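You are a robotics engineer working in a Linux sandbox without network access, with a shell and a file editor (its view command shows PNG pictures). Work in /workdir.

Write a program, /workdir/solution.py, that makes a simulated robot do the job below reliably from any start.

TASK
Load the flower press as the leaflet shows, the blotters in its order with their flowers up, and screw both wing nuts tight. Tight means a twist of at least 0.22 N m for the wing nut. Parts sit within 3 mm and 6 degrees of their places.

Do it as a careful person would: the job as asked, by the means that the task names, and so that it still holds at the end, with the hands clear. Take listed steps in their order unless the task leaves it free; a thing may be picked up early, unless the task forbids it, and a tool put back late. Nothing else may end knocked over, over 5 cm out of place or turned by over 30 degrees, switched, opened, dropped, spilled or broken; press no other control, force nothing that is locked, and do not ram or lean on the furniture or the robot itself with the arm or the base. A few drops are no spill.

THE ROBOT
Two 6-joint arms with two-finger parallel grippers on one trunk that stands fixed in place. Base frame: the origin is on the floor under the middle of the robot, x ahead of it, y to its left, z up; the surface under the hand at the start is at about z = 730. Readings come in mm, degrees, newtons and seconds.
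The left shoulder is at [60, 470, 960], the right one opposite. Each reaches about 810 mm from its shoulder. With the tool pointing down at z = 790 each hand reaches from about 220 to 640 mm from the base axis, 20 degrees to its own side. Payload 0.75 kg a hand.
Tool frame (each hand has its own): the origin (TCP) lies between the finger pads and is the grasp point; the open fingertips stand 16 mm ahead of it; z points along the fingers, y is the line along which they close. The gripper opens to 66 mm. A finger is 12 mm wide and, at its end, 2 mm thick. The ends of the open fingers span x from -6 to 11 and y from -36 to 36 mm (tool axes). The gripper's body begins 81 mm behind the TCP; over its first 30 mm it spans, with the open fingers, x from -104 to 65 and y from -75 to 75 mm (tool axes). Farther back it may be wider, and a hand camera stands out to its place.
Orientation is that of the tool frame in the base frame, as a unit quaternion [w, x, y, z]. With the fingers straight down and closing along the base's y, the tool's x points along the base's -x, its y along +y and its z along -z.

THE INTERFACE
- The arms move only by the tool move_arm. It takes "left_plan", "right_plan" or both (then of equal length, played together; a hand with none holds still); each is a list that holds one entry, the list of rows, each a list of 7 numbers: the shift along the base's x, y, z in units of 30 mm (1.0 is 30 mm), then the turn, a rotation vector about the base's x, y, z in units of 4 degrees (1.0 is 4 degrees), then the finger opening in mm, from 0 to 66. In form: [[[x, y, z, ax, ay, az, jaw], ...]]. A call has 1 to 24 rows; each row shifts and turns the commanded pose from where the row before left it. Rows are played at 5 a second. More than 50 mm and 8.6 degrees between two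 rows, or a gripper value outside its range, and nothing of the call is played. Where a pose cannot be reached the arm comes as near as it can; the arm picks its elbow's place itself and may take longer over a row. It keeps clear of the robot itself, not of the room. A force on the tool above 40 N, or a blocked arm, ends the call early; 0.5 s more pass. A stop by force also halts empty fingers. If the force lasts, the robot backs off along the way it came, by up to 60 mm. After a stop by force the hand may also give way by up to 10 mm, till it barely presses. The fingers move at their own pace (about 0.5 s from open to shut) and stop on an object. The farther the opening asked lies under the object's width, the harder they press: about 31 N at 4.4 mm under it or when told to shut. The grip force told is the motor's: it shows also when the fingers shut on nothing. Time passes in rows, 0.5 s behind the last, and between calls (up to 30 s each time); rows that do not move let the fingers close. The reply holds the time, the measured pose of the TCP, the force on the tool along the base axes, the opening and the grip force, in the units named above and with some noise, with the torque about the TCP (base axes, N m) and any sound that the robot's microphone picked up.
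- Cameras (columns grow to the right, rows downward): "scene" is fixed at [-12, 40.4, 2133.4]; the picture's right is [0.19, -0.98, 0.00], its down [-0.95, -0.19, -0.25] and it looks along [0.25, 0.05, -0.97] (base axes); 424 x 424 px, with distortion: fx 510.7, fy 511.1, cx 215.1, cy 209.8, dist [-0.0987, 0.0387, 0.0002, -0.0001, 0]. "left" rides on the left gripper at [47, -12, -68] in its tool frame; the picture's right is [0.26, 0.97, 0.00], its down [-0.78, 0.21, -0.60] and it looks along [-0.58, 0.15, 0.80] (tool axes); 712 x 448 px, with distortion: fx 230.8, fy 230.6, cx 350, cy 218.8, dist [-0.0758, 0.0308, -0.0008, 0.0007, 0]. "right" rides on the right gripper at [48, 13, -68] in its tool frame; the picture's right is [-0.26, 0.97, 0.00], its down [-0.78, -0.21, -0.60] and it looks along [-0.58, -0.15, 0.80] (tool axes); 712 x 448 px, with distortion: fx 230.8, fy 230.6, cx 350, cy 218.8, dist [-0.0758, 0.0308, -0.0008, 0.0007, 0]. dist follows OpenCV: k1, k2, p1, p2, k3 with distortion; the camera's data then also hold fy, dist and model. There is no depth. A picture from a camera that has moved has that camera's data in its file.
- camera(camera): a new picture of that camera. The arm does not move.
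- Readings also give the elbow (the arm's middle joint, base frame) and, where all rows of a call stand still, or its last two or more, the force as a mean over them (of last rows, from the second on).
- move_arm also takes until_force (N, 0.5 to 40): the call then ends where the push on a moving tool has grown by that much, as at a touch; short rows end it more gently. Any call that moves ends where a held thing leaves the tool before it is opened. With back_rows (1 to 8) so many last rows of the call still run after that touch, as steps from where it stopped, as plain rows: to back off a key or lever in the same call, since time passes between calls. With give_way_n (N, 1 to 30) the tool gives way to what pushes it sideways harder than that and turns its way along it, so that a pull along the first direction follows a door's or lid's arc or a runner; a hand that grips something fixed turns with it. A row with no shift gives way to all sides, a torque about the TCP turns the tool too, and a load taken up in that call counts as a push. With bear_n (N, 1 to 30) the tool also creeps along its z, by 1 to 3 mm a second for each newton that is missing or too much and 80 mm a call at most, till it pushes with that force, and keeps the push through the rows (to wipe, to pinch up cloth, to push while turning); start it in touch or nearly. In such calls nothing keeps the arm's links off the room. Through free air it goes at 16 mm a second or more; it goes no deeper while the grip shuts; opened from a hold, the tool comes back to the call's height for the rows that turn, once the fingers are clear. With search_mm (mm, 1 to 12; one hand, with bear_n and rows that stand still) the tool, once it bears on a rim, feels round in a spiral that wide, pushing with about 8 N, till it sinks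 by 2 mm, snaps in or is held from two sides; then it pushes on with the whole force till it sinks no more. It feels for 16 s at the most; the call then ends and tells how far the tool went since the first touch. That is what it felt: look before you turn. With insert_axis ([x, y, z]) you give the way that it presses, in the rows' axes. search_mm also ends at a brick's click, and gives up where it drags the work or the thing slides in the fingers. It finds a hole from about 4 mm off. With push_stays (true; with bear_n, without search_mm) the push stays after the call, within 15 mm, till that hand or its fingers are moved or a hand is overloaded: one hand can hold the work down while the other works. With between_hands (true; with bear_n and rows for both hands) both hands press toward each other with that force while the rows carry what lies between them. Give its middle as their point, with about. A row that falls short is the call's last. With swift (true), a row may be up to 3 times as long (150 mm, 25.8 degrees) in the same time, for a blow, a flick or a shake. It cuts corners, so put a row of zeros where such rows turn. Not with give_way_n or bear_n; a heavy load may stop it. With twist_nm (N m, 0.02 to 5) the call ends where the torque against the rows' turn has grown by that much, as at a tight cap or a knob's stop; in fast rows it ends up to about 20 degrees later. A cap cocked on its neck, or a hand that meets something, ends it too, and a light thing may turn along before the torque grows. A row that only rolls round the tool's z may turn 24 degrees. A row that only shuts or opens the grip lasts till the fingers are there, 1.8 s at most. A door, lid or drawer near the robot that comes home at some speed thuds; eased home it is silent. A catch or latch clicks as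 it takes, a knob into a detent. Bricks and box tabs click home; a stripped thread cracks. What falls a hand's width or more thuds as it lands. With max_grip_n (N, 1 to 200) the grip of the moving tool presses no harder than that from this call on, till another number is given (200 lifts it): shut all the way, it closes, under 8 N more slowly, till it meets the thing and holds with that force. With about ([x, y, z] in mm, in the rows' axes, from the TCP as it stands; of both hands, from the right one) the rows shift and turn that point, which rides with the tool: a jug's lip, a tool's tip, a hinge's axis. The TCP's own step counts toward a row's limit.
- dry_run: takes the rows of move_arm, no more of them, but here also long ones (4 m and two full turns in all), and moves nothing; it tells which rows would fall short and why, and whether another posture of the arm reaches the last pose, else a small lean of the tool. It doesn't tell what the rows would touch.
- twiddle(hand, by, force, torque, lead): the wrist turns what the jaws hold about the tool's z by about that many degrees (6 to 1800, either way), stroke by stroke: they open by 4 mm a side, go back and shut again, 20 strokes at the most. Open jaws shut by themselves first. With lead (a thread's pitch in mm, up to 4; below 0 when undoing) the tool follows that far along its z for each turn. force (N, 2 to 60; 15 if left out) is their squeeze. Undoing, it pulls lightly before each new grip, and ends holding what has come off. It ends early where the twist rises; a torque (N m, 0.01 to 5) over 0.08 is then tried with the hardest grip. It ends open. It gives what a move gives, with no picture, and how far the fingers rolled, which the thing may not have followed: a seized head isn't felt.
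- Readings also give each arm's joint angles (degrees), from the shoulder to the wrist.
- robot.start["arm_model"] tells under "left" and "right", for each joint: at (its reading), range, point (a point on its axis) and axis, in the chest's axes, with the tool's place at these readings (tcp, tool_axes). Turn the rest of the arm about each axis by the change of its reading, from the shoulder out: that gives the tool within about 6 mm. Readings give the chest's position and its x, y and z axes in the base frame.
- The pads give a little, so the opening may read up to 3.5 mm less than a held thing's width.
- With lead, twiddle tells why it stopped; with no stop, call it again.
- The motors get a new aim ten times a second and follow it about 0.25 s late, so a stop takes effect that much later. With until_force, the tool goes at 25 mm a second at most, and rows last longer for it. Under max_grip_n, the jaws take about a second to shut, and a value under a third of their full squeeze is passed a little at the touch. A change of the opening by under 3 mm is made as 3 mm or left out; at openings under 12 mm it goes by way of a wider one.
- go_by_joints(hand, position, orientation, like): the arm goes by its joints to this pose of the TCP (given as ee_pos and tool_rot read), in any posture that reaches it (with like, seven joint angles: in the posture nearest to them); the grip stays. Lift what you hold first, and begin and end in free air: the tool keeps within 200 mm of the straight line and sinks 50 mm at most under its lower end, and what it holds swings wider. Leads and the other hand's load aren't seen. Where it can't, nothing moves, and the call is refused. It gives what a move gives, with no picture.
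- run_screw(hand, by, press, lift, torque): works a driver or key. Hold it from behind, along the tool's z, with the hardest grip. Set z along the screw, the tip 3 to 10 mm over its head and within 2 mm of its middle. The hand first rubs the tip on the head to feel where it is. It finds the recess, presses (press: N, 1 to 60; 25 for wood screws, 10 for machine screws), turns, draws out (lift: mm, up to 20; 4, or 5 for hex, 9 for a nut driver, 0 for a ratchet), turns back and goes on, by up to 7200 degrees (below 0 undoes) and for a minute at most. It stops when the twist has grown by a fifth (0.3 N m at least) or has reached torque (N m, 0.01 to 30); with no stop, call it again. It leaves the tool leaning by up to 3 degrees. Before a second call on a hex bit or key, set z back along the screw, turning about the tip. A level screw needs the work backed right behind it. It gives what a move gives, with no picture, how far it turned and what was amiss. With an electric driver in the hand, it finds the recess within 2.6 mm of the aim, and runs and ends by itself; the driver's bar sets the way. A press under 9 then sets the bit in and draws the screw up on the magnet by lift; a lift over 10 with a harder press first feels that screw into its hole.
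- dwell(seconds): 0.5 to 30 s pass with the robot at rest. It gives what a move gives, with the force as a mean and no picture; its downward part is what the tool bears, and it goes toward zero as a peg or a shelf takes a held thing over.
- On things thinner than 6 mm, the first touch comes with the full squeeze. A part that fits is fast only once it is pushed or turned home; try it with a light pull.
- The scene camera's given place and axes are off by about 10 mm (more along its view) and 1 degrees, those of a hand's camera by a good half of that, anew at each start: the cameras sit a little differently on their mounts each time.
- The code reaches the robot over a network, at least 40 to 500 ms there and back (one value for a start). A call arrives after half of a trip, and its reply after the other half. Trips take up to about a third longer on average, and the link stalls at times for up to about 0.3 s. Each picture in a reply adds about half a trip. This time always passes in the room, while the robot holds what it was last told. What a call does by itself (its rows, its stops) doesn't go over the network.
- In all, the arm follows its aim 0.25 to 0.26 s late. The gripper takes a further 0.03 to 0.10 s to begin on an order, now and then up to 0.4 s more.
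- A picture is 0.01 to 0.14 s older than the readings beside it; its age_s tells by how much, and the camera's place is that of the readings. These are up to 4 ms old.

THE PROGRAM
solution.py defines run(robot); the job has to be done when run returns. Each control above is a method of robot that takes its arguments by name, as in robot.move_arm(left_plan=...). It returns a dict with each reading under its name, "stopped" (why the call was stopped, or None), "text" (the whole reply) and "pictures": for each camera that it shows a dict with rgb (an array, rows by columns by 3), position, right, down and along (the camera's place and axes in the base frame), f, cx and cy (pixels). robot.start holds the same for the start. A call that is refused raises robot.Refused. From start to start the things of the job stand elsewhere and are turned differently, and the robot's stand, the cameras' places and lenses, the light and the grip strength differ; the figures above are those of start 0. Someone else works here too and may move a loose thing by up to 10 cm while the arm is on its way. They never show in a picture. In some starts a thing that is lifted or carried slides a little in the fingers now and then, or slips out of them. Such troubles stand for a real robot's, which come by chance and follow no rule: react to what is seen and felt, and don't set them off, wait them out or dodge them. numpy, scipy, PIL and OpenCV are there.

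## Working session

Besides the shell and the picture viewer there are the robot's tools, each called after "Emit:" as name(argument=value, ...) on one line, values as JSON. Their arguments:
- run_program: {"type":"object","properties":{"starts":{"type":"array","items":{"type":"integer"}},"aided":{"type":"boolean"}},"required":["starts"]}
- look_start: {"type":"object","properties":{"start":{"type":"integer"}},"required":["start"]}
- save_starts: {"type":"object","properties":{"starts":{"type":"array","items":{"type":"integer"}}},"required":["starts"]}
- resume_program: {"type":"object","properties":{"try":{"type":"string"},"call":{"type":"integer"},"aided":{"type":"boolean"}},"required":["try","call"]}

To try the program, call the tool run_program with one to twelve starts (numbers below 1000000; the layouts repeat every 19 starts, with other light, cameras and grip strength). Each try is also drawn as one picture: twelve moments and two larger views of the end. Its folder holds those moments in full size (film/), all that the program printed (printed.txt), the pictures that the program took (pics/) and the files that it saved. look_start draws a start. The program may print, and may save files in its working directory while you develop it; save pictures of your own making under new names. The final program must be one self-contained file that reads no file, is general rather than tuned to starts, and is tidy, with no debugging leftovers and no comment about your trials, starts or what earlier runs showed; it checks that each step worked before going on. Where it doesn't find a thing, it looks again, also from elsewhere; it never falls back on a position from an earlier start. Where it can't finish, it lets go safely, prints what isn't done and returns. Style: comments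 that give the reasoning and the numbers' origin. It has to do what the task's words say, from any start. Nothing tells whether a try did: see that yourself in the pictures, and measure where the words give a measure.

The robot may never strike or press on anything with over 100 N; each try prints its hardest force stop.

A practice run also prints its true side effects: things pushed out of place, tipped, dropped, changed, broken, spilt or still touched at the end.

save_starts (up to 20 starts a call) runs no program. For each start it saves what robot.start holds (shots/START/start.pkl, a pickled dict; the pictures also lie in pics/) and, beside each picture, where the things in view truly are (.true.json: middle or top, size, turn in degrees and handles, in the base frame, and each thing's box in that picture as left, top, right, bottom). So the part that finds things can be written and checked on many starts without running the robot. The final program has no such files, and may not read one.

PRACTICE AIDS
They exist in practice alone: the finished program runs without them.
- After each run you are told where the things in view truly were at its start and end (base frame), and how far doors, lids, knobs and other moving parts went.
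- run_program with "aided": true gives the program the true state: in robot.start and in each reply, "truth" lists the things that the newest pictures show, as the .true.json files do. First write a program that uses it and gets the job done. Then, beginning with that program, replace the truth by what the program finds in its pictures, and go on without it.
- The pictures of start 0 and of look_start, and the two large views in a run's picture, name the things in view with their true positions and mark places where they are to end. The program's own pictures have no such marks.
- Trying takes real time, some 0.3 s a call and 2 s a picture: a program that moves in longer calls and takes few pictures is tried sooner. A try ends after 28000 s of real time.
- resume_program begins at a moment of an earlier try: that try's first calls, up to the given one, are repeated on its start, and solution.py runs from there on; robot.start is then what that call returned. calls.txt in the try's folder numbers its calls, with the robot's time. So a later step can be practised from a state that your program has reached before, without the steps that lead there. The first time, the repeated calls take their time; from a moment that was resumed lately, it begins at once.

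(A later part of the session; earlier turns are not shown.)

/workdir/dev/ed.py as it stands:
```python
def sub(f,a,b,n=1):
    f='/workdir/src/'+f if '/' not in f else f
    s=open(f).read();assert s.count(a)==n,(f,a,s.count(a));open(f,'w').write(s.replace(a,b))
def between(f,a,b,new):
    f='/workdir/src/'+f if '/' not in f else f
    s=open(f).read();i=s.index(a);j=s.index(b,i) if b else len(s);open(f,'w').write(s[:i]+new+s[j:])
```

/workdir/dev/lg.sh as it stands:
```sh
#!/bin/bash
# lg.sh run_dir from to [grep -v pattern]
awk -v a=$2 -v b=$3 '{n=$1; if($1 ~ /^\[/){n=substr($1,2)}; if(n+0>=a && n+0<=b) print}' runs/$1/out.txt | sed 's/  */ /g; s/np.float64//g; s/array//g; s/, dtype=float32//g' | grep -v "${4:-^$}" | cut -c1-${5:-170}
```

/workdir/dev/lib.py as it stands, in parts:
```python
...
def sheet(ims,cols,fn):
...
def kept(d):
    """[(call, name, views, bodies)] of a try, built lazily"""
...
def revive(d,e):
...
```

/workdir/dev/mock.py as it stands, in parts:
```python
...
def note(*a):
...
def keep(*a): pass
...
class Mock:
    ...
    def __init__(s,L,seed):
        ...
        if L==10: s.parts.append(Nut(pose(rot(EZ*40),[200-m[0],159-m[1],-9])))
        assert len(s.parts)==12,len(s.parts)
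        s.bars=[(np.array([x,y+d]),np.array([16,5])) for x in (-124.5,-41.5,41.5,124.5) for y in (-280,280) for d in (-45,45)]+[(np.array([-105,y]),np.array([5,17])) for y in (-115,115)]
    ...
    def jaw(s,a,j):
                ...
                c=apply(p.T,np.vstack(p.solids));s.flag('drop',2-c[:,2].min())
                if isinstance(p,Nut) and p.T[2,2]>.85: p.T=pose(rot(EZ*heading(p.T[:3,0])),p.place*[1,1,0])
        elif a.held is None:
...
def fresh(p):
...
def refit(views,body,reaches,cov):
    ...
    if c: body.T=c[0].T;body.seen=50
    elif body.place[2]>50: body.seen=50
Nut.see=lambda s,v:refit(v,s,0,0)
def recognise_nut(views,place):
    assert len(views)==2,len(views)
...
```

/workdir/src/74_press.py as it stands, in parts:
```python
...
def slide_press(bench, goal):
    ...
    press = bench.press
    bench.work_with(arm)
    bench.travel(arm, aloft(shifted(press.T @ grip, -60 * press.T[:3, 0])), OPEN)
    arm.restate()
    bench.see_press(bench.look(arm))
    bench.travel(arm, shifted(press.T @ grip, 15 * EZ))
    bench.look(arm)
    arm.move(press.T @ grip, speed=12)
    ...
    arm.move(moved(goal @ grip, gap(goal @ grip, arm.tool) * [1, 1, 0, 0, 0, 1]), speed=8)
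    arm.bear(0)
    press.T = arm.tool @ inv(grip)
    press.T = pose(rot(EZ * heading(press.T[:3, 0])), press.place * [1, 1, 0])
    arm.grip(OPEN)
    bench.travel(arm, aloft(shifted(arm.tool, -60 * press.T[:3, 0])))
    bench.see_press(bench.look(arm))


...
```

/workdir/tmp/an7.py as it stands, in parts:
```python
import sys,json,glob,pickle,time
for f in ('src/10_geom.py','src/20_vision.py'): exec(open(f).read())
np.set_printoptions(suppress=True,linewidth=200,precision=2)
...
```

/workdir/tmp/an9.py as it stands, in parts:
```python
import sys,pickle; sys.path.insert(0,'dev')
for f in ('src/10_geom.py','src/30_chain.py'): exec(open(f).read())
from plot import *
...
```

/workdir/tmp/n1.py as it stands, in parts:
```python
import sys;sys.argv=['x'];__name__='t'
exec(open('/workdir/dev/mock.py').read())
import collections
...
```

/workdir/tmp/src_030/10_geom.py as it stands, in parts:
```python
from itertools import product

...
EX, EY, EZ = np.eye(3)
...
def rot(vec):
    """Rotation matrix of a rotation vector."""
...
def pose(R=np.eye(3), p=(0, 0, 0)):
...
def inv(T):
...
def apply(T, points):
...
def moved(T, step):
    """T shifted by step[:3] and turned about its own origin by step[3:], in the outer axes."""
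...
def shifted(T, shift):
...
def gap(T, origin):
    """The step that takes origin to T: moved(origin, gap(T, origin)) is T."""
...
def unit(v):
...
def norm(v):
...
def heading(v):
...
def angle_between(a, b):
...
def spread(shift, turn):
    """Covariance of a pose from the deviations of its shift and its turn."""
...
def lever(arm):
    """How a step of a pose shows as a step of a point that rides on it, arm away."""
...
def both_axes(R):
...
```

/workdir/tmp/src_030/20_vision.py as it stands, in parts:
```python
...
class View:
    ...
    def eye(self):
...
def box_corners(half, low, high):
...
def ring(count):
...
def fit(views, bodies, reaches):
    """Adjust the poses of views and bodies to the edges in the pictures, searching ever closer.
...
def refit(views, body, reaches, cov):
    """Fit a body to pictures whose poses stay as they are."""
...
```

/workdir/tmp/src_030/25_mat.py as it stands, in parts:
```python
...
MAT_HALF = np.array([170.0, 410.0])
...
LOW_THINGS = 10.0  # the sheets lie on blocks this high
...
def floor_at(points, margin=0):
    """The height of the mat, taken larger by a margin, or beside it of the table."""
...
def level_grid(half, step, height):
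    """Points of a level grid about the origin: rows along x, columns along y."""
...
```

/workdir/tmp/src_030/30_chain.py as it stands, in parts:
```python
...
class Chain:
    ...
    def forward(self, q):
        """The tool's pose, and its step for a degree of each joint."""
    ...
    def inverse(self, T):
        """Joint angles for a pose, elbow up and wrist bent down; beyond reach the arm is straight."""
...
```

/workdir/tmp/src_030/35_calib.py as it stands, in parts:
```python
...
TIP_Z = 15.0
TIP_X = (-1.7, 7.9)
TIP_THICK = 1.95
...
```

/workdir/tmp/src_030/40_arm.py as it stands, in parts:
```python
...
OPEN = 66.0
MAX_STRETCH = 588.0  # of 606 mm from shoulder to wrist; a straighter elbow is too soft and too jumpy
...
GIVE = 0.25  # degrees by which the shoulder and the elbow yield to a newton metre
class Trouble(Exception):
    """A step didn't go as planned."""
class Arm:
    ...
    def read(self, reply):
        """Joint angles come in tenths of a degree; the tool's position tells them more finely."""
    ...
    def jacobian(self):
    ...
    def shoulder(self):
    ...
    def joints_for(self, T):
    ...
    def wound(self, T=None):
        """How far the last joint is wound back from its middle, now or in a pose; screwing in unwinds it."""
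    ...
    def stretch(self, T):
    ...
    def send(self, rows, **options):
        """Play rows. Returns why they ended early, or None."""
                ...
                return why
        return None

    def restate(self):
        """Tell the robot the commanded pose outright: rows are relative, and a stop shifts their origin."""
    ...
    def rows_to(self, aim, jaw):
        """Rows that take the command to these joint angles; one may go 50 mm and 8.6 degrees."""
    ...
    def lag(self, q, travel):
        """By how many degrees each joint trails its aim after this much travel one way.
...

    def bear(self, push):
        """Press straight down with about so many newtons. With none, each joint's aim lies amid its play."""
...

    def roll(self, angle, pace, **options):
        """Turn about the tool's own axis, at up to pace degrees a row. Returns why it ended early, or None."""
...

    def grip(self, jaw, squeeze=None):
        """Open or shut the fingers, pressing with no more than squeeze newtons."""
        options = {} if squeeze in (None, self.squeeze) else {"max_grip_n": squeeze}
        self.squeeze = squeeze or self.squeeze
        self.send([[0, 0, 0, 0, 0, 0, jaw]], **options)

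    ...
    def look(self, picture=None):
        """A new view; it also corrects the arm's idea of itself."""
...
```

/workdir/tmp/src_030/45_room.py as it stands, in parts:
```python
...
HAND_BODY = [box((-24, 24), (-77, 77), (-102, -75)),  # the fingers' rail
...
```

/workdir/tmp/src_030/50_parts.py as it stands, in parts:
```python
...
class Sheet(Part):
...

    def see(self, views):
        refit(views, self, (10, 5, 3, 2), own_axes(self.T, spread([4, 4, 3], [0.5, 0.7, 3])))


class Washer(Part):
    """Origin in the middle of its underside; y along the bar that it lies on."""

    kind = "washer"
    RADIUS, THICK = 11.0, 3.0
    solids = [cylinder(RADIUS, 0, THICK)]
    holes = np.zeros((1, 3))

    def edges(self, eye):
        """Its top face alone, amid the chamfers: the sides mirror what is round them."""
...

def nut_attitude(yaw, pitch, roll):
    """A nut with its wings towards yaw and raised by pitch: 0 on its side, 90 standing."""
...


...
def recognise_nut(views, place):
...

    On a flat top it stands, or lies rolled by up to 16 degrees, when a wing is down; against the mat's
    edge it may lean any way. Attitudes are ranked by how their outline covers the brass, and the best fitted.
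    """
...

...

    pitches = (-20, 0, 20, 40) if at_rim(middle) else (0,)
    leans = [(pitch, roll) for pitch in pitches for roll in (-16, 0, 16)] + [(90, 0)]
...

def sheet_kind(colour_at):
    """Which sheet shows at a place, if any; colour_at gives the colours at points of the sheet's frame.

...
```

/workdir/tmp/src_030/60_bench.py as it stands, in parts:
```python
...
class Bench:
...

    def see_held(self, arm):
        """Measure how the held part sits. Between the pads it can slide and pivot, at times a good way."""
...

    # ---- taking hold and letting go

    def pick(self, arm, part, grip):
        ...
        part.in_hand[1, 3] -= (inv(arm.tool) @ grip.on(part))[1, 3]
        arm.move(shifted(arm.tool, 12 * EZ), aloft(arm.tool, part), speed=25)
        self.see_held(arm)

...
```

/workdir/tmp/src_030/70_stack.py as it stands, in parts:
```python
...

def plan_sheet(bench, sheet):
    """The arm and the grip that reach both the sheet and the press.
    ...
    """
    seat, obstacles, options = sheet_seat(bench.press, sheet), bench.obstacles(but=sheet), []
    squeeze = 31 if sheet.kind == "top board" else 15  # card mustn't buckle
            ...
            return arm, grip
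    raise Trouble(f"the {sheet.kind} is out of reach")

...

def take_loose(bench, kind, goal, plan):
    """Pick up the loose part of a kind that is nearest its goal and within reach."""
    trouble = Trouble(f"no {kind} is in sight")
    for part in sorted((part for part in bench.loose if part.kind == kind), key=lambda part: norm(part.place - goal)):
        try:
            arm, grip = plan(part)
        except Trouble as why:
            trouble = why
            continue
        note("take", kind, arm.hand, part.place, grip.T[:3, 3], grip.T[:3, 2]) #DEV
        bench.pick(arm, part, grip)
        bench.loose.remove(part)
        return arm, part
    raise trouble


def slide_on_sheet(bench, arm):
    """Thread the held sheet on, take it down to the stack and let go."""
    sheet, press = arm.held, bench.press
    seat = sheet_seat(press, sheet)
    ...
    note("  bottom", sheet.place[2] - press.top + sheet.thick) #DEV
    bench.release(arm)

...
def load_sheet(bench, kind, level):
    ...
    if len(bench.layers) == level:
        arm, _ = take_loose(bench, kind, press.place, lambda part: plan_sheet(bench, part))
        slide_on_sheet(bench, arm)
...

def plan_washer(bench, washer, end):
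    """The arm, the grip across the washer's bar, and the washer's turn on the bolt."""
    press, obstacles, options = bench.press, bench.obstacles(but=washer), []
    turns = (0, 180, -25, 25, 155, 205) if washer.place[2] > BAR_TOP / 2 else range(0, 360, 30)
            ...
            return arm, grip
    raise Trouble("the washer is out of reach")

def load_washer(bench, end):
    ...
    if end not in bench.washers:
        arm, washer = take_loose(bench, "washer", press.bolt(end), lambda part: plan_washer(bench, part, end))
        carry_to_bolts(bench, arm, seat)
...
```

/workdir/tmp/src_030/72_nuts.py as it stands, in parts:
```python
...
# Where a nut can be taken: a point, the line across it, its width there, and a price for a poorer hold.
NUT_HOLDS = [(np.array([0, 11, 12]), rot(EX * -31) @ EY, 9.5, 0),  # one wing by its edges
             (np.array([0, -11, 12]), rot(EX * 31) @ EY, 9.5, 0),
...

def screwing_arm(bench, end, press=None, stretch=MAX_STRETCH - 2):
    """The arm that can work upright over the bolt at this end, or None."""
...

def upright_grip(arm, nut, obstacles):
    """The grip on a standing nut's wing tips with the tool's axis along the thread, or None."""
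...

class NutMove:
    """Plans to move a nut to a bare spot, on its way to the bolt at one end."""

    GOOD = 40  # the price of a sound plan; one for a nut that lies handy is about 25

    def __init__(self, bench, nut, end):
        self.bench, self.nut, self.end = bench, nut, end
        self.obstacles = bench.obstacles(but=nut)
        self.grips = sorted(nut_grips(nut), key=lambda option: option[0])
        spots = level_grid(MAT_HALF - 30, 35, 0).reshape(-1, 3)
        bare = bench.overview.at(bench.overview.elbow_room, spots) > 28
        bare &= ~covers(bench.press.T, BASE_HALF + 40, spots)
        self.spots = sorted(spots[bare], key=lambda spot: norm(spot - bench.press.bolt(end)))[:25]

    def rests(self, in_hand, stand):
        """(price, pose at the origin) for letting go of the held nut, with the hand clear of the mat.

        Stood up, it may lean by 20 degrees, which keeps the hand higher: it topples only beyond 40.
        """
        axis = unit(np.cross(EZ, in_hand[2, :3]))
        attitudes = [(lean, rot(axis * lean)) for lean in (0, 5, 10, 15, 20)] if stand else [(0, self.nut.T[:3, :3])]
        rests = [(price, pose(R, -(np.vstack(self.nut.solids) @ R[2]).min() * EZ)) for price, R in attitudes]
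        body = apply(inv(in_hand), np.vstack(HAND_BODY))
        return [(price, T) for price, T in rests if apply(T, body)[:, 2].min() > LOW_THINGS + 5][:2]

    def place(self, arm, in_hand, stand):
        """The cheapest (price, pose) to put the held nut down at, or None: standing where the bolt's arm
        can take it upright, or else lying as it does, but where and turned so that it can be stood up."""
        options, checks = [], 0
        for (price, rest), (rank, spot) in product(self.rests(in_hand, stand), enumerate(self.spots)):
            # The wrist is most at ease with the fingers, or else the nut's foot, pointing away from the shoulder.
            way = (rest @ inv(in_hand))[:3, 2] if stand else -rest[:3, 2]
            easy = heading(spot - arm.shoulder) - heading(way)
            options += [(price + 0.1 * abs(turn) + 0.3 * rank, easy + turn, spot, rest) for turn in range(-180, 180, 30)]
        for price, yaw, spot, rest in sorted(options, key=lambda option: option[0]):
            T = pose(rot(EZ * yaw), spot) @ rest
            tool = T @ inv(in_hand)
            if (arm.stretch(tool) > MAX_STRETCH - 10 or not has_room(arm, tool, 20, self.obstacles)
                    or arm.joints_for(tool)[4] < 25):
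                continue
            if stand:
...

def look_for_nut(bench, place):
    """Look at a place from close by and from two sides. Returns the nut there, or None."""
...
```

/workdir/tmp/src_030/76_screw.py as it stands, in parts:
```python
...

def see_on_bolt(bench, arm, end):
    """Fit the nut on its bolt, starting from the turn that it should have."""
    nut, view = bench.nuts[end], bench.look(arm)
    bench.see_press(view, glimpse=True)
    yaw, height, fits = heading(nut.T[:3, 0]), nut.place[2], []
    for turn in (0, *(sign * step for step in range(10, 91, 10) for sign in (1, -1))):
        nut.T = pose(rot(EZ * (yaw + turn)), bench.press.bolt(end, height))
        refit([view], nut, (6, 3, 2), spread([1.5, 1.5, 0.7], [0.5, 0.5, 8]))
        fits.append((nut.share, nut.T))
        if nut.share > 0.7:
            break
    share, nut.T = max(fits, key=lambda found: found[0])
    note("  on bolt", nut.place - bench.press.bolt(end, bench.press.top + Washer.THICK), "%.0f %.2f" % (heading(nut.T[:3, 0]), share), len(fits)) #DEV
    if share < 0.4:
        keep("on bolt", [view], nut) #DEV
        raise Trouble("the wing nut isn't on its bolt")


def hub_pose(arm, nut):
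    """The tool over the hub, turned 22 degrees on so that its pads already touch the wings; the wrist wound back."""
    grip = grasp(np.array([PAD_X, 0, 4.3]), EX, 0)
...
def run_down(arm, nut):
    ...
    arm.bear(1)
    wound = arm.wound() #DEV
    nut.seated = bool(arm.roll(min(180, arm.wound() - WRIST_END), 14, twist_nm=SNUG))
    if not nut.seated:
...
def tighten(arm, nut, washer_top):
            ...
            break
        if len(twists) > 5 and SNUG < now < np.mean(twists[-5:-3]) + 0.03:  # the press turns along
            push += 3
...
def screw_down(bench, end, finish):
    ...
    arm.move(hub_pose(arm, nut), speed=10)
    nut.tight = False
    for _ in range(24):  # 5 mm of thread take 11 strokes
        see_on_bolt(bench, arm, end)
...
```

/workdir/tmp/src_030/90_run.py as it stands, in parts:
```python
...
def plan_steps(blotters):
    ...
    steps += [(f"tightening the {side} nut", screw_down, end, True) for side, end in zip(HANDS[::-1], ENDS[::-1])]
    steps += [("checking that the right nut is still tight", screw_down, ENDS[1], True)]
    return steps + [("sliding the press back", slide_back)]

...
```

```bash
cd /workdir; python3 - <<'E'
exec(open('dev/ed.py').read())
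# --- arm: relax before the fingers move
between('40_arm.py','    def bear(self, push):','    def roll(','''    def bearing(self, push):
        """Rows that press straight down with about so many newtons. With none, each joint's aim lies amid its play."""
        down = -self.jacobian[2] * [0, 1, 1, 0, 0, 0]
        aim = self.q + self.lag(self.q, down * (push > 0)) + GIVE * push * np.degrees(down) / 1000
        return self.rows_to((aim + self.chain.inverse(self.command)) / 2, None) + self.rows_to(aim, None)

    def bear(self, push):
        self.send(self.bearing(push))

''')
sub('40_arm.py','''        """Open or shut the fingers, pressing with no more than squeeze newtons."""''','''        """Open or shut the fingers, pressing with no more than squeeze newtons.

        The arm first stops pushing: a joint on the verge of slipping would be set off by the jolt.
        """''')
sub('40_arm.py','self.send([[0, 0, 0, 0, 0, 0, jaw]], **options)','self.send(self.bearing(0) + [[0, 0, 0, 0, 0, 0, jaw]], **options)')
sub('72_nuts.py','''    arm.bear(0)
    bench.release(arm)''','''    bench.release(arm)''')
sub('74_press.py','''    arm.bear(0)
    press.T = arm.tool @ inv(grip)
    press.T = pose(rot(EZ * heading(press.T[:3, 0])), press.place * [1, 1, 0])
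    arm.grip(OPEN)
''','''    arm.grip(OPEN)
    press.T = arm.tool @ inv(grip)
    press.T = pose(rot(EZ * heading(press.T[:3, 0])), press.place * [1, 1, 0])
''')
# --- vision helper
s=open('src/20_vision.py').read().rstrip('\n')+'''


def fit_from(body, starts, see, enough):
    """Fit a body by see() from one pose after another, till that share of its edges is found. It keeps the best fit."""
    fits = []
    for body.T in starts:
        see()
        fits.append((body.share, body.seen, body.expected, body.T))
        if body.share > enough:
            break
    _, body.seen, body.expected, body.T = max(fits, key=lambda found: found[0])


'''
open('src/20_vision.py','w').write(s)
# --- nut fits
between('50_parts.py','''    def see(self, views):
        """Fit it as resting''','def nut_attitude(','''    def see(self, views):
        """Follow it in one view, which tells too little of its tilt."""
        refit(views, self, (6, 4, 3, 2), spread([3, 3, 0.3], [0.5, 0.5, 5]))

    def fit_resting(self, views, turn):
        """Fit it as resting on the mat or the table: a picture tells distance poorly, but the floor does."""
        for reaches in ((6, 4), (3,), (2,)):
            corners, sight = apply(self.T, np.vstack(self.solids)), self.place - views[-1].eye
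            self.T = shifted(self.T, -(corners[:, 2] - floor_at(corners, -2)).min() * sight / sight[2])
            refit(views, self, reaches, spread([4, 4, 0.2], 0) + own_axes(self.T, spread(0, turn)))


''')
sub('50_parts.py','''    On a flat top it stands, or lies rolled by up to 16 degrees, when a wing is down; against the mat's
    edge it may lean any way. Attitudes are ranked by how their outline covers the brass, and the best fitted.''','''    On a flat top it stands, or lies rolled by up to 16 degrees, when a wing is down; against an edge it may
    lean any way, even upside down. Attitudes are ranked by how their outline covers the brass, and the best fitted.''')
between('50_parts.py','    pitches = (-20, 0, 20, 40)','def sheet_kind(','''    def best_of(leans, count, flat):
        nuts = [Nut(pose(R, middle - R @ NUT_MIDDLE)) for pitch, roll in leans
                for R in (nut_attitude(yaw, pitch, roll) for yaw in range(0, 180 if abs(pitch) == 90 else 360, 15))]
        nuts = sorted(nuts, key=overlap, reverse=True)[:count]
        for nut in nuts:
            nut.fit_resting(views, 8 if not flat else [1, 1, 8] if nut.stands else [8, 1, 8])
        return max(nuts, key=lambda nut: nut.seen)

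    nut = best_of([(0, -16), (0, 0), (0, 16), (90, 0)], 5, flat=True)
    if at_rim(middle) or nut.share < 0.65:
        leaning = best_of([*product((-70, -45, -20, 0, 20, 45, 70), (-20, 0, 20)), (-90, 0)], 10, flat=False)
        nut = leaning if leaning.share > nut.share + 0.08 else nut
    return nut if nut.share > 0.5 else None


''')
# --- held
between('60_bench.py','    def see_held(','    # ---- taking hold','''    def see_held(self, arm, glimpse=False):
        """Measure how the held part sits. Between the pads it can slide and pivot, at times a good way.

        A glimpse counts only if the part shows well, and can't fail: the robot itself reports a part that drops.
        """
        view = self.look(arm)
        part, tool, fits = arm.held, arm.tool, []
        to_part = lever(part.place - tool[:3, 3]) @ both_axes(tool)
        for scale, reaches in ((1, (4, 3, 2)), (2, (14, 8, 4, 2)), (4, (30, 20, 14, 8, 4, 2))):
            part.T = tool @ part.in_hand
            refit([view], part, reaches, scale ** 2 * to_part @ spread([2, 0.6, 1], [1, 3, 0.7]) @ to_part.T)
            fits.append((part.share - 0.03 * scale, part.T))
            if part.share > 0.85:
                break
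        share, T = max(fits, key=lambda found: found[0])
        part.T = T if share > (0.6 if glimpse else 0.35) else tool @ part.in_hand
        note("  held", gap(inv(tool) @ T, part.in_hand), "%.2f" % share, len(fits), part.expected, view.locked) #DEV
        keep("held", [view], part) #DEV
        if part.T is not T and not glimpse:
            raise Trouble(f"the {part.kind} isn't in the fingers as it was")
        part.in_hand = inv(tool) @ part.T
        return view

    def obstacles(self, but=None, nut_size=18):
        nuts = [place + box_corners((nut_size, nut_size), -7, 13) for place in self.nut_places[:2 - len(self.nuts)]
                if but is None or norm((place - but.place)[:2]) > 20]
        return self.press.solids(self.nuts) + [part.corners() for part in self.loose if part is not but] + nuts

''')
sub('60_bench.py','''aloft(arm.tool, part), speed=25)
        self.see_held(arm)''','''aloft(arm.tool, part), speed=25)
        self.see_held(arm, glimpse=True)''')
sub('60_bench.py','''15 * EZ))
        self.see_held(arm)''','''15 * EZ))
        self.see_held(arm, glimpse=True)''')
# --- obstacles for loose parts
sub('70_stack.py','def plan_sheet(bench, sheet):','def plan_sheet(bench, sheet, obstacles):')
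sub('70_stack.py','seat, obstacles, options = sheet_seat(bench.press, sheet), bench.obstacles(but=sheet), []','seat, options = sheet_seat(bench.press, sheet), []')
sub('70_stack.py','''    raise Trouble(f"the {sheet.kind} is out of reach")''','''    return None''')
sub('70_stack.py','def plan_washer(bench, washer, end):','def plan_washer(bench, washer, obstacles, end):')
sub('70_stack.py','press, obstacles, options = bench.press, bench.obstacles(but=washer), []','press, options = bench.press, []')
sub('70_stack.py','''    raise Trouble("the washer is out of reach")''','''    return None''')
between('70_stack.py','def take_loose(','def slide_on_sheet(','''def take_loose(bench, kind, goal, plan):
    """Pick up the loose part of a kind that is nearest its goal and within reach.

    plan(bench, part, obstacles) gives the arm and the grip. If a nut lies so close that it leaves no room,
    the fingers pass nearer to it: at worst they push it aside.
    """
    parts = sorted((part for part in bench.loose if part.kind == kind), key=lambda part: norm(part.place - goal))
    for nut_size, part in product((18, 11, 4), parts):
        found = plan(bench, part, bench.obstacles(part, nut_size))
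        if found:
            arm, grip = found
            note("take", kind, arm.hand, part.place, grip.T[:3, 3], grip.T[:3, 2], nut_size) #DEV
            bench.pick(arm, part, grip)
            bench.loose.remove(part)
            return arm, part
    raise Trouble(f"no {kind} is within reach" if parts else f"no {kind} is in sight")


''')
sub('70_stack.py','lambda part: plan_sheet(bench, part))','plan_sheet)')
sub('70_stack.py','lambda part: plan_washer(bench, part, end))','partial(plan_washer, end=end))')
sub('10_geom.py','from itertools import product','from functools import partial\nfrom itertools import product')
# --- nut moves
sub('72_nuts.py','''def upright_grip(''','''def snags(nut, grip):
    """Whether a finger would meet the nut anywhere but on its pad, as it comes down or closes."""
    points = np.vstack([7 * ring(24) + z * EZ for z in (0, 3, 6, 8.7)] + nut.solids[1:])
    points = np.vstack([apply(inv(shifted(grip.on(nut), rise * EZ)) @ nut.T, points) for rise in (0, 3, 6, 10)])
    x, y, back = points[:, 0], abs(points[:, 1]), TIP_Z - points[:, 2]
    return ((back > 0.5) & (x > TIP_X[0] - 0.35 * back) & (x < TIP_X[1] + 0.25 * back)
            & (y > grip.width / 2 + 2.5) & (y < grip.opening / 2 + TIP_THICK + 0.45 * back + 1)).any()


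def upright_grip(''')
between('72_nuts.py','class NutMove:','def look_for_nut(','''class NutMove:
    """Plans to move a nut to a bare spot, on its way to the bolt at one end.

    The aim is to "stand" it where the bolt's arm can take it upright; or to "lay" it as it lies, but where and
    turned so that it can then be stood up; or failing both, just to "shift" it and see how it comes to rest.
    """

    GOOD = 40  # the price of a sound plan; one for a nut that lies handy is about 25

    def __init__(self, bench, nut, end):
        self.bench, self.nut, self.end = bench, nut, end
        self.attitude = nut.T[:3, :3]
        self.obstacles = bench.obstacles(but=nut)
        self.grips = sorted(nut_grips(nut), key=lambda option: option[0])
        spots = level_grid(MAT_HALF - 30, 35, 0).reshape(-1, 3)
        bare = bench.overview.at(bench.overview.elbow_room, spots) > 28
        bare &= ~covers(bench.press.T, BASE_HALF + 40, spots)
        self.spots = sorted(spots[bare], key=lambda spot: norm(spot - bench.press.bolt(end)))[:25]

    def rests(self, in_hand, aim):
        """(price, pose at the origin) for letting go of the held nut, with the hand clear of the mat."""
        if aim == "stand":  # it may lean by 20 degrees, which keeps the hand higher: it topples only beyond 40
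            attitudes = [(lean, rot(unit(np.cross(EZ, in_hand[2, :3])) * lean)) for lean in (0, 5, 10, 15, 20)]
        elif self.attitude[2, 2] < -0.9:  # on its wing tips; tipped, it falls on its side
            attitudes = [(20 * (1 - R[2, 2] ** 2 < 0.1), R) for R in (self.attitude @ rot(EY * tip) for tip in (-20, 20))]
        else:
            attitudes = [(0, self.attitude)]
        rests = [(price, pose(R, -(np.vstack(self.nut.solids) @ R[2]).min() * EZ)) for price, R in attitudes]
        body = apply(inv(in_hand), np.vstack(HAND_BODY))
        return [(price, T) for price, T in rests if apply(T, body)[:, 2].min() > LOW_THINGS + 5][:2]

    def place(self, arm, in_hand, aim):
        """The cheapest (price, pose) to put the held nut down at, or None."""
        options, checks = [], 0
        for (price, rest), (rank, spot) in product(self.rests(in_hand, aim), enumerate(self.spots)):
            # The wrist is most at ease with the nut's foot, or else the fingers, pointing away from the shoulder.
            way = -rest[:3, 2] if aim == "lay" else (rest @ inv(in_hand))[:3, 2]
            easy = heading(spot - arm.shoulder) - heading(way)
            options += [(price + 0.1 * abs(turn) + 0.3 * rank, easy + turn, spot, rest) for turn in range(-180, 180, 30)]
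        for price, yaw, spot, rest in sorted(options, key=lambda option: option[0]):
            T = pose(rot(EZ * yaw), spot) @ rest
            tool = T @ inv(in_hand)
            if (arm.stretch(tool) > MAX_STRETCH - 10 or not has_room(arm, tool, 20, self.obstacles)
                    or arm.joints_for(tool)[4] < 25):
                continue
            if aim == "stand":
                stood = Nut(pose(rot(EZ * heading(T[:3, 0])), T[:3, 3] * [1, 1, 0]))
                if upright_grip(screwing_arm(self.bench, self.end), stood, self.obstacles):
                    return price, T
            elif aim == "shift" or NutMove(self.bench, Nut(T), self.end).plan("stand", self.GOOD, first=True):
                return price, T
            elif (checks := checks + 1) > 12:
                break
        return None

    def plan(self, aim, limit, first):
        """The cheapest (or the first) plan under a price limit, as (arm, grip); None if there is none."""
        best = None
        arms = sorted(self.bench.arms, key=lambda arm: norm(self.nut.place - arm.shoulder))
        for (price, grip), arm in product(self.grips, arms):
            if price >= limit or (first and best):
                break
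            T = grip.on(self.nut)
            in_hand = inv(T) @ self.nut.T
            if (arm.stretch(T) < MAX_STRETCH - 2 and any(price + more < limit for more, _ in self.rests(in_hand, aim))
                    and not snags(self.nut, grip) and has_room(arm, T, grip.opening, self.obstacles)):
                found = self.place(arm, in_hand, aim)
                if found and price + found[0] < limit:
                    best, limit = (arm, grip), price + found[0]
        self.dbg = limit #DEV
        return best

    def carry_out(self):
        """Stand the nut up, or else bring it to where that goes well. Returns where it is then."""
        aims = [("stand", self.GOOD + 5), ("lay", 35), ("stand", 80), ("lay", 120)] if self.attitude[2, 2] > -0.5 else []
        for aim, limit in aims + [("shift", 120)]:
            plan = self.plan(aim, limit, first=aim != "stand")
            if plan:
                arm, grip = plan
                note("move nut", aim, arm.hand, "%.0f" % self.dbg, grip.width, "lean %.0f" % angle_between(grip.on(self.nut)[:3, 2], -EZ)) #DEV
                self.bench.pick(arm, self.nut, grip)
                # It never sits in the fingers quite as planned.
                found = self.place(arm, self.nut.in_hand, aim) or self.place(arm, self.nut.in_hand, "shift")
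                if found is None:
                    raise Trouble("the wing nut sits askew in the fingers")
                note("  to", "%.0f" % found[0], found[1][:3, 3], found[1][2, :3], arm.joints_for(found[1] @ inv(self.nut.in_hand))) #DEV
                self.bench.set_down(arm, found[1])
                return apply(found[1], NUT_MIDDLE)
        raise Trouble("the wing nut is out of reach")


''')
# --- screwing
between('76_screw.py','def see_on_bolt(','def hub_pose(','''def see_on_bolt(bench, arm, end):
    """Fit the press and the nut on its bolt. The press may have turned along with the nut, about that bolt."""
    nut, press, view = bench.nuts[end], bench.press, bench.look(arm)
    rest, bolt = press.T, pose(np.eye(3), end * BOLT_Y * EY)
    fit_from(press, (rest @ bolt @ pose(rot(EZ * -turn)) @ inv(bolt) for turn in range(0, 41, 4)),
             lambda: press.see([view]), 0.8)
    note("  press", press.place[:2], "%.1f" % heading(press.T[:3, 0]), press.seen, press.expected, view.locked) #DEV
    if press.seen < 15 or press.share < 0.6:
        press.T = rest
    yaw, place = heading(nut.T[:3, 0]), press.bolt(end, nut.place[2])
    fit_from(nut, (pose(rot(EZ * (yaw + turn)), place) for turn in sorted(range(-90, 90, 10), key=abs)),
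             lambda: refit([view], nut, (6, 3, 2), spread([1.5, 1.5, 0.7], [0.5, 0.5, 8])), 0.7)
    note("  on bolt", nut.place - bench.press.bolt(end, bench.press.top + Washer.THICK), "%.0f %.2f" % (heading(nut.T[:3, 0]), nut.share)) #DEV
    if nut.share < 0.4:
        keep("on bolt", [view], nut) #DEV
        nut.T = pose(rot(EZ * yaw), place)
        raise Trouble("the wing nut isn't on its bolt")


''')
sub('76_screw.py','np.mean(twists[-5:-3]) + 0.03','np.mean(twists[-5:-3]) + 0.05')
sub('76_screw.py','''    bench.work_with(arm)
    bench.travel(arm, aloft(hub_pose(arm, nut)), 50)''','''    if nut.tight:
        return
    bench.work_with(arm)
    nut.T = pose(nut.T[:3, :3], bench.press.bolt(end, nut.place[2]))  # the press has shifted since
    bench.travel(arm, aloft(hub_pose(arm, nut)), 50)''')
sub('76_screw.py','''    nut.tight = False
    for _''','''    for _''')
sub('76_screw.py','''        wound = arm.wound()
        if 9 <''','''        wound, before = arm.wound(), arm.tool
        if 9 <''')
sub('76_screw.py','''        arm.bear(0)
        arm.grip(50)''','''        bench.press.T = shifted(bench.press.T, gap(arm.tool, before)[:3] * [1, 1, 0])  # as it has dragged the hand
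        arm.grip(50)''')
sub('90_run.py','''    steps += [("checking that the right nut is still tight", screw_down, ENDS[1], True)]
''','')
sub('/workdir/dev/mock.py','Nut.see=lambda s,v:refit(v,s,0,0)\n','')
E
grep -n "nut.T = self.nut.origin\|self.nut.T" src/72_nuts.py
cat > dev/nutcheck.py <<'E'
exec(open('/workdir/dev/lib.py').read())
for d in sorted(os.listdir('runs')):
    if d[:3] < sys.argv[1] or not os.path.exists('runs/%s/kept.pkl'%d): continue
    for e in kept(d):
        if e[1]!='nut': continue
        vs,bs=revive(d,e)
        if not bs: continue
        t0=time.time();n=recognise_nut(vs,apply(bs[0].T,NUT_MIDDLE)+[3,3,0]);o=bs[0]
        if n is None: print(d,e[0],'NONE',o.place);continue
        dz=angle_between(n.T[:3,2],o.T[:3,2]);dy=min(angle_between(s*n.T[:3,1],o.T[:3,1]) for s in (1,-1))
        if dz>5 or dy>5 or norm(n.place-o.place)>1.5 or n.share<.7: print(d,e[0],o.place,n.place,o.T[2,:3],n.T[2,:3],'%.2f %.1fs'%(n.share,time.time()-t0))
E
python3 dev/nutcheck.py 026
```

```text
117:            in_hand = inv(T) @ self.nut.T
029_start48 511 [   0.89 -166.92    0.06] [   0.99 -166.91    0.08] [-0.01  0.    1.  ] [-0.02  0.01  1.  ] 0.67 0.8s
030_start45 425 [-182.35  -20.58   -1.04] [-182.62  -20.58   -1.31] [0.87 0.47 0.13] [0.92 0.39 0.02] 0.80 3.5s
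030_start45 464 [-181.83  -21.17   -2.14] [-182.49  -20.5    -0.78] [0.97 0.23 0.11] [0.91 0.42 0.03] 0.87 3.3s
030_start50 551 [182.3  -20.79  -3.9 ] [173.97 -16.07  10.58] [ 0.5  -0.58  0.64] [ 0.33  0.02 -0.94] 0.89 3.8s
030_start50 586 [182.16 -20.55  -4.18] [174.01 -15.78  10.73] [ 0.49 -0.46  0.74] [ 0.3   0.02 -0.95] 0.75 3.9s
030_start50 621 [182.31 -21.09  -3.72] [174.   -15.99  10.83] [ 0.52 -0.59  0.62] [ 0.29  0.02 -0.96] 0.84 3.9s
030_start50 783 [182.13 -19.2   -4.07] [173.8  -16.08  10.53] [ 0.58 -0.42  0.7 ] [ 0.33  0.01 -0.94] 0.81 3.2s
030_start50 920 [181.75 -20.76  -3.7 ] [173.89 -15.85  10.56] [ 0.47 -0.59  0.65] [ 0.32  0.03 -0.95] 0.82 3.1s
```

```bash
cd /workdir; python3 - <<'E'
exec(open('dev/ed.py').read())
sub('72_nuts.py','''            attitudes = [(20 * (1 - R[2, 2] ** 2 < 0.1), R) for R in (self.attitude @ rot(EY * tip) for tip in (-20, 20))]
''','''            attitudes = [(0, R) for R in (self.attitude @ rot(EY * tip) for tip in (-20, 20)) if R[2, 2] > -0.95]
''')
f='/workdir/dev/mock.py'
sub(f,"        assert len(s.parts)==12","""        if seed==1000:
            n=[p for p in s.parts if isinstance(p,Nut) and p.place[0]>100][0];z=unit(np.array([.28,.05,-.96]));y=unit(np.cross(z,np.cross([-.22,.98,0],z)));n.T=pose(np.c_[np.cross(y,z),y,z],[174,-16,10.6])
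        assert len(s.parts)==12""")
sub(f,"                if isinstance(p,Nut) and p.T[2,2]>.85:","                if isinstance(p,Nut) and p.T[2,2]<-.5: p.T=pose(nut_attitude(heading(p.T[:3,2]),0,16),[*p.place[:2],7])\n                if isinstance(p,Nut) and p.T[2,2]>.85:")
sub(f,"    elif body.place[2]>50: body.seen=50","    elif body.place[2]>50: body.seen=50")
E
(timeout 560 python3 dev/mock.py 1000 12 5 8 13 14 > tmp/m1.txt 2>&1 &) ; timeout 560 python3 dev/mock.py 2 11 6 7 18 > tmp/m2.txt 2>&1; sleep 45; cat tmp/m1.txt tmp/m2.txt | cut -c1-420
```

```text
Stopped because the wing nut is out of reach. Not done: setting on wing nut 1; setting on wing nut 2; running the left nut down; running the right nut down; tightening the right nut; tightening the left nut; sliding the press back.
1000 L12 left 2 [] sim 713s calls 256 pics 169 cpu 74s {} ['TROUBLE the wing nut is out of reach', 'TROUBLE the wing nut is out of reach', 'TROUBLE the wing nut is out of reach', 'TROUBLE the wing nut is out of reach', 'TROUBLE the wing nut is out of reach', 'TROUBLE the wing nut is out of reach']
12 L12 left 2 [33, 32] sim 1039s calls 439 pics 205 cpu 89s {} ['move nut lay left 46 8.7 lean 44', 'move nut stand left 27 9.5 lean 20', 'move nut stand right 21 9.5 lean 48']
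5 L5 left 2 [34, 31] sim 1051s calls 445 pics 205 cpu 89s {} ['move nut stand right 31 9.5 lean 28', 'move nut lay right 18 8.7 lean 20', 'move nut stand left 31 9.5 lean 32']
8 L8 left 2 [32, 31] sim 996s calls 427 pics 197 cpu 75s {'floor': (-2.0, 188, '  part [110.78 -28.44   7.  ] ')} ['move nut stand right 42 9.5 lean 39', 'move nut stand left 12 9.5 lean 46']
13 L13 left 2 [30, 30] sim 1043s calls 439 pics 205 cpu 84s {} ['move nut lay left 12 8.7 lean 12', 'move nut stand left 17 9.5 lean 46', 'move nut stand left 12 9.5 lean 32']
14 L14 left 2 [35, 35] sim 1070s calls 448 pics 205 cpu 83s {} ['move nut lay left 0 9.5 lean 14', 'move nut stand left 16 9.5 lean 38', 'move nut stand left 12 9.5 lean 28']
2 L2 left 2 [30, 35] sim 1107s calls 462 pics 213 cpu 100s {} ['move nut lay right 14 8.7 lean 36', 'move nut stand right 17 9.5 lean 46', 'move nut lay right 20 8.7 lean 24', 'move nut stand left 27 9.5 lean 44']
Stopped because the wing nut is out of reach. Not done: setting on wing nut 1; setting on wing nut 2; running the left nut down; running the right nut down; tightening the right nut; tightening the left nut; sliding the press back.
11 L11 left 2 [] sim 765s calls 275 pics 180 cpu 113s {'press': (-8.0, 186, '  press [20.  0.] 0.0 50 50 Tr')} ['slide left [ 0.  21.9 62.7] [-28.  28.   0.   0.   0. -28.]', 'TROUBLE the wing nut is out of reach', 'TROUBLE the wing nut is out of reach', 'TROUBLE the wing nut is out of reach', 'TROUBLE the wing nut is out of reach', 'TROUBLE the wing nut is out of reach', 'TROUBLE the wing nut is out of reach']
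6 L6 left 2 [35, 35] sim 1030s calls 431 pics 197 cpu 83s {'floor': (-2.6, 227, '  at grip [ 0.   -0.04 -0.06  ')} ['move nut stand left 25 9.5 lean 21', 'move nut stand left 11 9.5 lean 36']
7 L7 left 2 [32, 33] sim 987s calls 425 pics 197 cpu 67s {'floor': (-1.9, 193, '  held [-0.  0.  0. -0.  0.  0')} ['move nut stand left 8 9.5 lean 40', 'move nut stand left 26 9.5 lean 21']
18 L18 left 2 [33, 35] sim 1057s calls 445 pics 205 cpu 94s {'floor': (-2.0, 252, '  held [ 0.  0. -0. -0. -0.  0')} ['move nut lay left 1 9.5 lean 16', 'move nut stand left 26 9.5 lean 47', 'move nut stand left 11 9.5 lean 43']
```

```bash
cd /workdir; cat > tmp/v.py <<'E'
import sys;sys.argv=sys.argv[:1]
exec(open('/workdir/dev/mock.py').read().split("if __name__")[0])
from collections import Counter
for n in (1000,11,12):
    M=Mock(n%19,n);b=Bench(M);b.survey(0);b.press.top=56;b.loose=[]
    if n==11: b.press.T=M.press.T=moved(b.press.T,np.array([-28,28,0,0,0,-28.]));b.survey(0);b.loose=[]
    nut=fresh(max((p for p in M.parts if isinstance(p,Nut)),key=lambda p:p.place[0]));print(n,nut.place,nut.T[:3,2],nut.T[2,:3])
    mv=NutMove(b,nut,1);C=Counter();ok=[]
    for (price,g),arm in product(mv.grips,b.arms):
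        T=g.on(nut)
        why='stretch' if arm.stretch(T)>MAX_STRETCH-2 else 'clear' if clearance(T,g.opening,mv.obstacles)<3 else 'leaflet' if not before_leaflet(T,g.opening) else 'joints' if not arm.reaches(T) else 'aloft' if not arm.reaches(aloft(T),MAX_STRETCH+10) else 'snag' if snags(nut,g) else 'ok'
        C[g.width,why]+=1
        if why in('ok','snag'): ok.append((round(price),why,g.width,arm.hand[0],round(angle_between(T[:3,2],-EZ))))
    print(sorted(C.items()));print(ok[:8],[o for o in ok if o[1]=='ok'][:5])
E
python3 tmp/v.py
```

```text
1000 [174.  -16.   10.6] [ 0.28  0.05 -0.96] [-0.28 -0.01 -0.96]
[((14.0, 'clear'), 8), ((14.0, 'leaflet'), 4), ((14.0, 'stretch'), 732)]
[] []
11 [137.77 -21.6    6.97] [ 0.36 -0.93  0.  ] [1. 0. 0.]
[((8.7, 'clear'), 7), ((8.7, 'stretch'), 1553), ((9.5, 'clear'), 72), ((9.5, 'snag'), 22), ((9.5, 'stretch'), 2906), ((35.2, 'clear'), 24), ((35.2, 'stretch'), 948)]
[(7, 'snag', 9.5, 'l', 40), (7, 'snag', 9.5, 'l', 44), (22, 'snag', 9.5, 'l', 41), (22, 'snag', 9.5, 'l', 41), (22, 'snag', 9.5, 'l', 44), (25, 'snag', 9.5, 'l', 40), (25, 'snag', 9.5, 'l', 40), (25, 'snag', 9.5, 'l', 44)] []
12 [159.   -18.16   7.  ] [1.   0.02 0.  ] [0.96 0.28 0.  ]
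[((8.7, 'clear'), 11), ((8.7, 'leaflet'), 1), ((8.7, 'ok'), 5), ((8.7, 'stretch'), 1567), ((9.5, 'clear'), 63), ((9.5, 'joints'), 6), ((9.5, 'snag'), 21), ((9.5, 'stretch'), 1902), ((35.2, 'clear'), 4), ((35.2, 'joints'), 1), ((35.2, 'ok'), 2), ((35.2, 'stretch'), 593)]
[(4, 'snag', 9.5, 'l', 42), (4, 'snag', 9.5, 'l', 46), (14, 'snag', 9.5, 'l', 40), (15, 'snag', 9.5, 'l', 44), (17, 'snag', 9.5, 'l', 44), (17, 'snag', 9.5, 'l', 48), (22, 'snag', 9.5, 'l', 42), (22, 'snag', 9.5, 'l', 46)] [(43, 'ok', 8.7, 'l', 44), (53, 'ok', 8.7, 'l', 38), (53, 'ok', 8.7, 'l', 38), (53, 'ok', 8.7, 'l', 42), (53, 'ok', 8.7, 'l', 46)]
```

```bash
cd /workdir; python3 - <<'E'
exec(open('dev/ed.py').read())
between('72_nuts.py','NUT_HOLDS = [','def screwing_arm(','''NUT_HOLDS = [*((np.array([0, side * y, z]), rot(EX * -31 * side) @ EY, 9.5, price)  # one wing by its edges
               for side in (-1, 1) for y, z, price in ((11, 12, 0), (13, 15.4, 6))),
             (np.array([0, 0, 15]), EY, 35.2, 20),  # both wing tips
             *((np.array([x, 0, 4.4]), EZ, 8.7, 10) for x in (-5, 5)),  # the hub by its ends, clear of the wings
             *((np.array([0, 0, 4.4]), rot(EZ * turn) @ EX, 14.0, 10) for turn in (0, -30, 30))]  # or by its sides


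''')
sub('72_nuts.py','''            if (arm.stretch(T) < MAX_STRETCH - 2 and any(price + more < limit for more, _ in self.rests(in_hand, aim))
                    and not snags(self.nut, grip) and has_room(arm, T, grip.opening, self.obstacles)):
''','''            if arm.stretch(T) > MAX_STRETCH - 2:
                continue
            price += 45 * snags(self.nut, grip)  # the nut then shifts, but is mostly caught all the same
            if (any(price + more < limit for more, _ in self.rests(in_hand, aim))
                    and has_room(arm, T, grip.opening, self.obstacles)):
''')
E
python3 tmp/v.py
```

```text
1000 [174.  -16.   10.6] [ 0.28  0.05 -0.96] [-0.28 -0.01 -0.96]
[((14.0, 'clear'), 63), ((14.0, 'leaflet'), 31), ((14.0, 'stretch'), 2906)]
[] []
11 [137.77 -21.6    6.97] [ 0.36 -0.93  0.  ] [1. 0. 0.]
[((8.7, 'clear'), 7), ((8.7, 'stretch'), 1553), ((9.5, 'clear'), 134), ((9.5, 'joints'), 1), ((9.5, 'ok'), 4), ((9.5, 'snag'), 36), ((9.5, 'stretch'), 5825), ((35.2, 'clear'), 24), ((35.2, 'stretch'), 948)]
[(7, 'snag', 9.5, 'l', 40), (7, 'snag', 9.5, 'l', 44), (13, 'snag', 9.5, 'l', 40), (13, 'snag', 9.5, 'l', 44), (22, 'snag', 9.5, 'l', 41), (22, 'snag', 9.5, 'l', 41), (22, 'snag', 9.5, 'l', 44), (25, 'snag', 9.5, 'l', 40)] [(31, 'ok', 9.5, 'l', 40), (46, 'ok', 9.5, 'l', 41), (60, 'ok', 9.5, 'l', 42), (60, 'ok', 9.5, 'l', 46)]
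12 [159.   -18.16   7.  ] [1.   0.02 0.  ] [0.96 0.28 0.  ]
[((8.7, 'clear'), 11), ((8.7, 'leaflet'), 1), ((8.7, 'ok'), 5), ((8.7, 'stretch'), 1567), ((9.5, 'clear'), 116), ((9.5, 'joints'), 10), ((9.5, 'leaflet'), 10), ((9.5, 'ok'), 1), ((9.5, 'snag'), 31), ((9.5, 'stretch'), 3708), ((35.2, 'clear'), 4), ((35.2, 'joints'), 1), ((35.2, 'ok'), 2), ((35.2, 'stretch'), 593)]
[(4, 'snag', 9.5, 'l', 42), (4, 'snag', 9.5, 'l', 46), (14, 'snag', 9.5, 'l', 40), (15, 'snag', 9.5, 'l', 44), (17, 'snag', 9.5, 'l', 44), (17, 'snag', 9.5, 'l', 48), (21, 'snag', 9.5, 'l', 44), (22, 'snag', 9.5, 'l', 42)] [(43, 'ok', 8.7, 'l', 44), (49, 'ok', 9.5, 'l', 44), (53, 'ok', 8.7, 'l', 38), (53, 'ok', 8.7, 'l', 38), (53, 'ok', 8.7, 'l', 42)]
```

```bash
cd /workdir; for d in runs/028* runs/029* runs/030*; do echo -n "$d: "; grep -h "^  \[" $d/out.txt | grep -v "torque grew" | cut -c1-150 | head -3 | tr '\n' ' '; python3 - $d <<'E'
import sys,re,numpy as np
out=[];kind=''
for l in open(sys.argv[1]+'/out.txt'):
    w=l.replace('[',' ').replace(']',' ').split()
    if len(w)>2 and w[1]=='=====': kind=w[3][5:8]
    if len(w)>8 and w[1]=='held':
        v=np.array(w[2:8],float)
        if abs(v[:3]).max()>3 or abs(v[3:]).max()>8: out.append('%s%s:%.0f/%.0f'%(kind,w[0],abs(v[:3]).max(),abs(v[3:]).max()))
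print(' '.join(out))
E
done
```

```text
runs/028_start38: 
runs/028_start40:   [535 move_arm] stopped in row 9 (left hand): the held thing left the tool; the commanded pose is now the measured one was321:3/1 was396:1/8 was398:3/4 was401:7/21
runs/028_start44: 
runs/028_start49: was444:4/6
runs/029_start43: 
runs/029_start48: _nu409:2/8 _nu490:4/5
runs/029_start51: 
runs/029_start53: 
runs/030_start45: 
runs/030_start46: 
runs/030_start50: she76:9/3 she266:3/3
runs/030_start59:   [542 move_arm] right hand out of reach, approached as far as the arm can: row 5 (row 5: joint 2 at its end (1 is at the shoulder); short by 9.0 mm a 
runs/030_start68: _nu463:3/16 _nu488:3/5
runs/030_start72: _nu707:4/5
```

```bash
cd /workdir; dev/lg.sh 030_start50 52 100 'xxx' 160 | head -50;  dev/lg.sh 028_start40 520 540 'xxx' 160
```

```text
55 held [ 0.03 -0.01 -0.01 0.03 -0.01 0.01] 0.96 1 102 True
55 hover [ 0.76 -1.3 5.17 1.2 -1.3 4.15]
57 held [ 0.04 -0.01 -0.05 0.21 0.02 0.02] 0.94 1 102 True
57 down [-1.27 0.86 -7.76 -0.82 0.86 -6.55]
59 held [ 0.06 -0.05 -0.02 -0.51 -0.13 0.01] 0.93 1 102 True
59 pushed [ 0.55 0.24 -9.96 0.18 0.24 -10.11]
61 held [-0.38 -0.11 0.52 0.23 -0.29 0.23] 0.68 3 100 True
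61 bottom 4.086132183365294
65 on top ['card'] ((0.0), ([180.68, 131.91, 78.98]))
65 ===== 2 load_sheet ('white blotter', 1) t=121
65 take white blotter right [ -41.54 -280.03 10.49] [ 0. -53.47 11.86] [ 0. 0.16 -0.99]
69 part [ -41.59 -280.12 10.82] [ 0.01 -0. ] 112 112 True
71 part [ -41.6 -279.75 10.09] [0. 0.] 111 112 True
73 part [ -41.38 -279.41 9.67] [-0. 0.] 109 112 True
73 at grip [-1.07 0.39 -0.92 -0.4 -0.1 0.09]
74 opening 51.1
76 held [ 2.67 -0.33 8.96 0.3 2.95 0.79] 0.87 3 103 True
78 held [ 0.06 -0.01 0.05 0.12 0. -0.08] 0.97 1 103 True
78 press [20.8 -0.15] 0.0 46 58 True
80 held [-0. -0.05 -0.1 -0.09 0.01 0.01] 0.97 1 103 True
89 held [ 0.01 -0.04 0.01 -0.13 0.01 0.02] 0.97 1 103 True
89 hover [0.68 0.82 4.35 0.42 0.82 4.38]
91 held [-0.04 -0. -0.22 0. -0.25 -0.02] 0.97 1 103 True
91 down [-1.48 -0.95 -4.5 -1.75 -0.96 -5.92]
93 held [-0.04 -0.02 -0.02 -0.03 -0.12 -0.03] 0.82 1 103 True
93 pushed [ 0.27 -0.12 -7.83 -0.81 -0.12 -8.25]
95 held [-1.29 -0.06 0.13 0.09 -0.36 0.01] 0.96 1 91 True
95 bottom -0.0934073293069404
99 on top ['white blotter'] ((0.9777777777777777), ([239.56, 226.51, 198.28]))
99 ===== 3 load_sheet ('card', 2) t=165
99 take card left [124.75 280.04 11.26] [ 0. 51.9 11.5] [ 0. 0. -1.]
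523 brass [9.35 8.69 2.02 1.7 ]
523 stock [20.42 -1.56] [('wa', -105, -115, 8), ('wa', -106, 143, 0)] [[135.0, -11.0, 7.0], [150.0, -96.0, 7.0], [235.0, 28.0, -2.0], [-207.0, 213.0, -2.0]]
523 take washer left [-106.09 143.09 0.04] [ 0. 3.1 12.5] [ 0. 0. -1.]
527 part [-105.03 142.57 -0.04] [-0. 0.] 29 47 True
531 part [-105.14 142.54 -0.16] [-0. 0.] 30 47 True
533 part [-105.12 142.34 -0.28] [-0. 0.] 29 46 True
533 at grip [ 0.95 -0.15 -0.14 -0.09 -0.09 0. ]
534 opening 18.5
 [535 move_arm] stopped in row 9 (left hand): the held thing left the tool; the commanded pose is now the measured one
535 TROUBLE the left arm was stopped: stopped in row 9 (left hand): the held thing left the tool; the commanded pose is now the measured one
```

```bash
cd /workdir; cat > dev/mishap.py <<'E'


# ======== practice mishaps: let go of the held part at chosen moments
PLANS=[{('white blotter',1):'lift',('card',3):'aside',('washer',1):'lift',('wing nut',1):'aside'},
       {('card',1):'aside',('top board',1):'lift',('washer',1):'aside',('wing nut',2):'hover'},
       {('pink blotter',1):'mid',('washer',2):'hover'},
       {('card',2):'lift',('blue blotter',1):'hover'}]
_COUNT={};_PLAN=[None]
def _drop(arm,when):
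    part=arm.held
    if part is None or _PLAN[0].get((part.kind,getattr(part,'_no',0)))!=when: return
    del _PLAN[0][part.kind,part._no];note('MISHAP',part.kind,when,(arm.tool@part.in_hand)[:3,3])
    arm.send([[0,0,0,0,0,0,min(66,arm.opening+5)]]);arm.send([[0,0,0,0,0,0,0]]);arm.adrift=True;arm.command=arm.chain.forward(arm.q)[0];arm.restate();arm.adrift=True
    raise Trouble('dropped on purpose')
_pick0=Bench.pick
def _pick(b,arm,part,grip):
    if _PLAN[0] is None:
        _PLAN[0]=dict(PLANS[WHICH[tuple(np.round(b.robot.start['left_ee_pos']+b.robot.start['right_ee_pos'],1))]])
    if part.kind!='wing nut' or grip.opening==50: part._no=_COUNT[part.kind]=_COUNT.get(part.kind,0)+1
    _pick0(b,arm,part,grip);_drop(arm,'lift')
    if _PLAN[0].get((part.kind,getattr(part,'_no',0)))=='mid':
        b.travel(arm,aloft(shifted(arm.tool,.4*(b.press.place-part.place)*[1,1,0]),part));_drop(arm,'mid')
Bench.pick=_pick
_sp0=Bench.see_press
def _sp(b,view,glimpse=False):
    _sp0(b,view,glimpse)
    for arm in b.arms: _drop(arm,'aside')
Bench.see_press=_sp
_th0=Bench.thread
def _th(b,arm,*a):
    _drop(arm,'hover');_th0(b,arm,*a)
Bench.thread=_th
E
ls shots | tr '\n' ' '
```

```text
0 1 10 11 12 13 14 15 16 17 18 2 3 4 5 6 7 8 9 
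```

Emit:
save_starts(starts=[69,87,55,56])

```text
shots/69: start.pkl, pics/000_scene.true.json, pics/000_right.true.json, pics/000_left.true.json
shots/87: start.pkl, pics/000_scene.true.json, pics/000_right.true.json, pics/000_left.true.json
shots/55: start.pkl, pics/000_scene.true.json, pics/000_right.true.json, pics/000_left.true.json
shots/56: start.pkl, pics/000_scene.true.json, pics/000_right.true.json, pics/000_left.true.json
```

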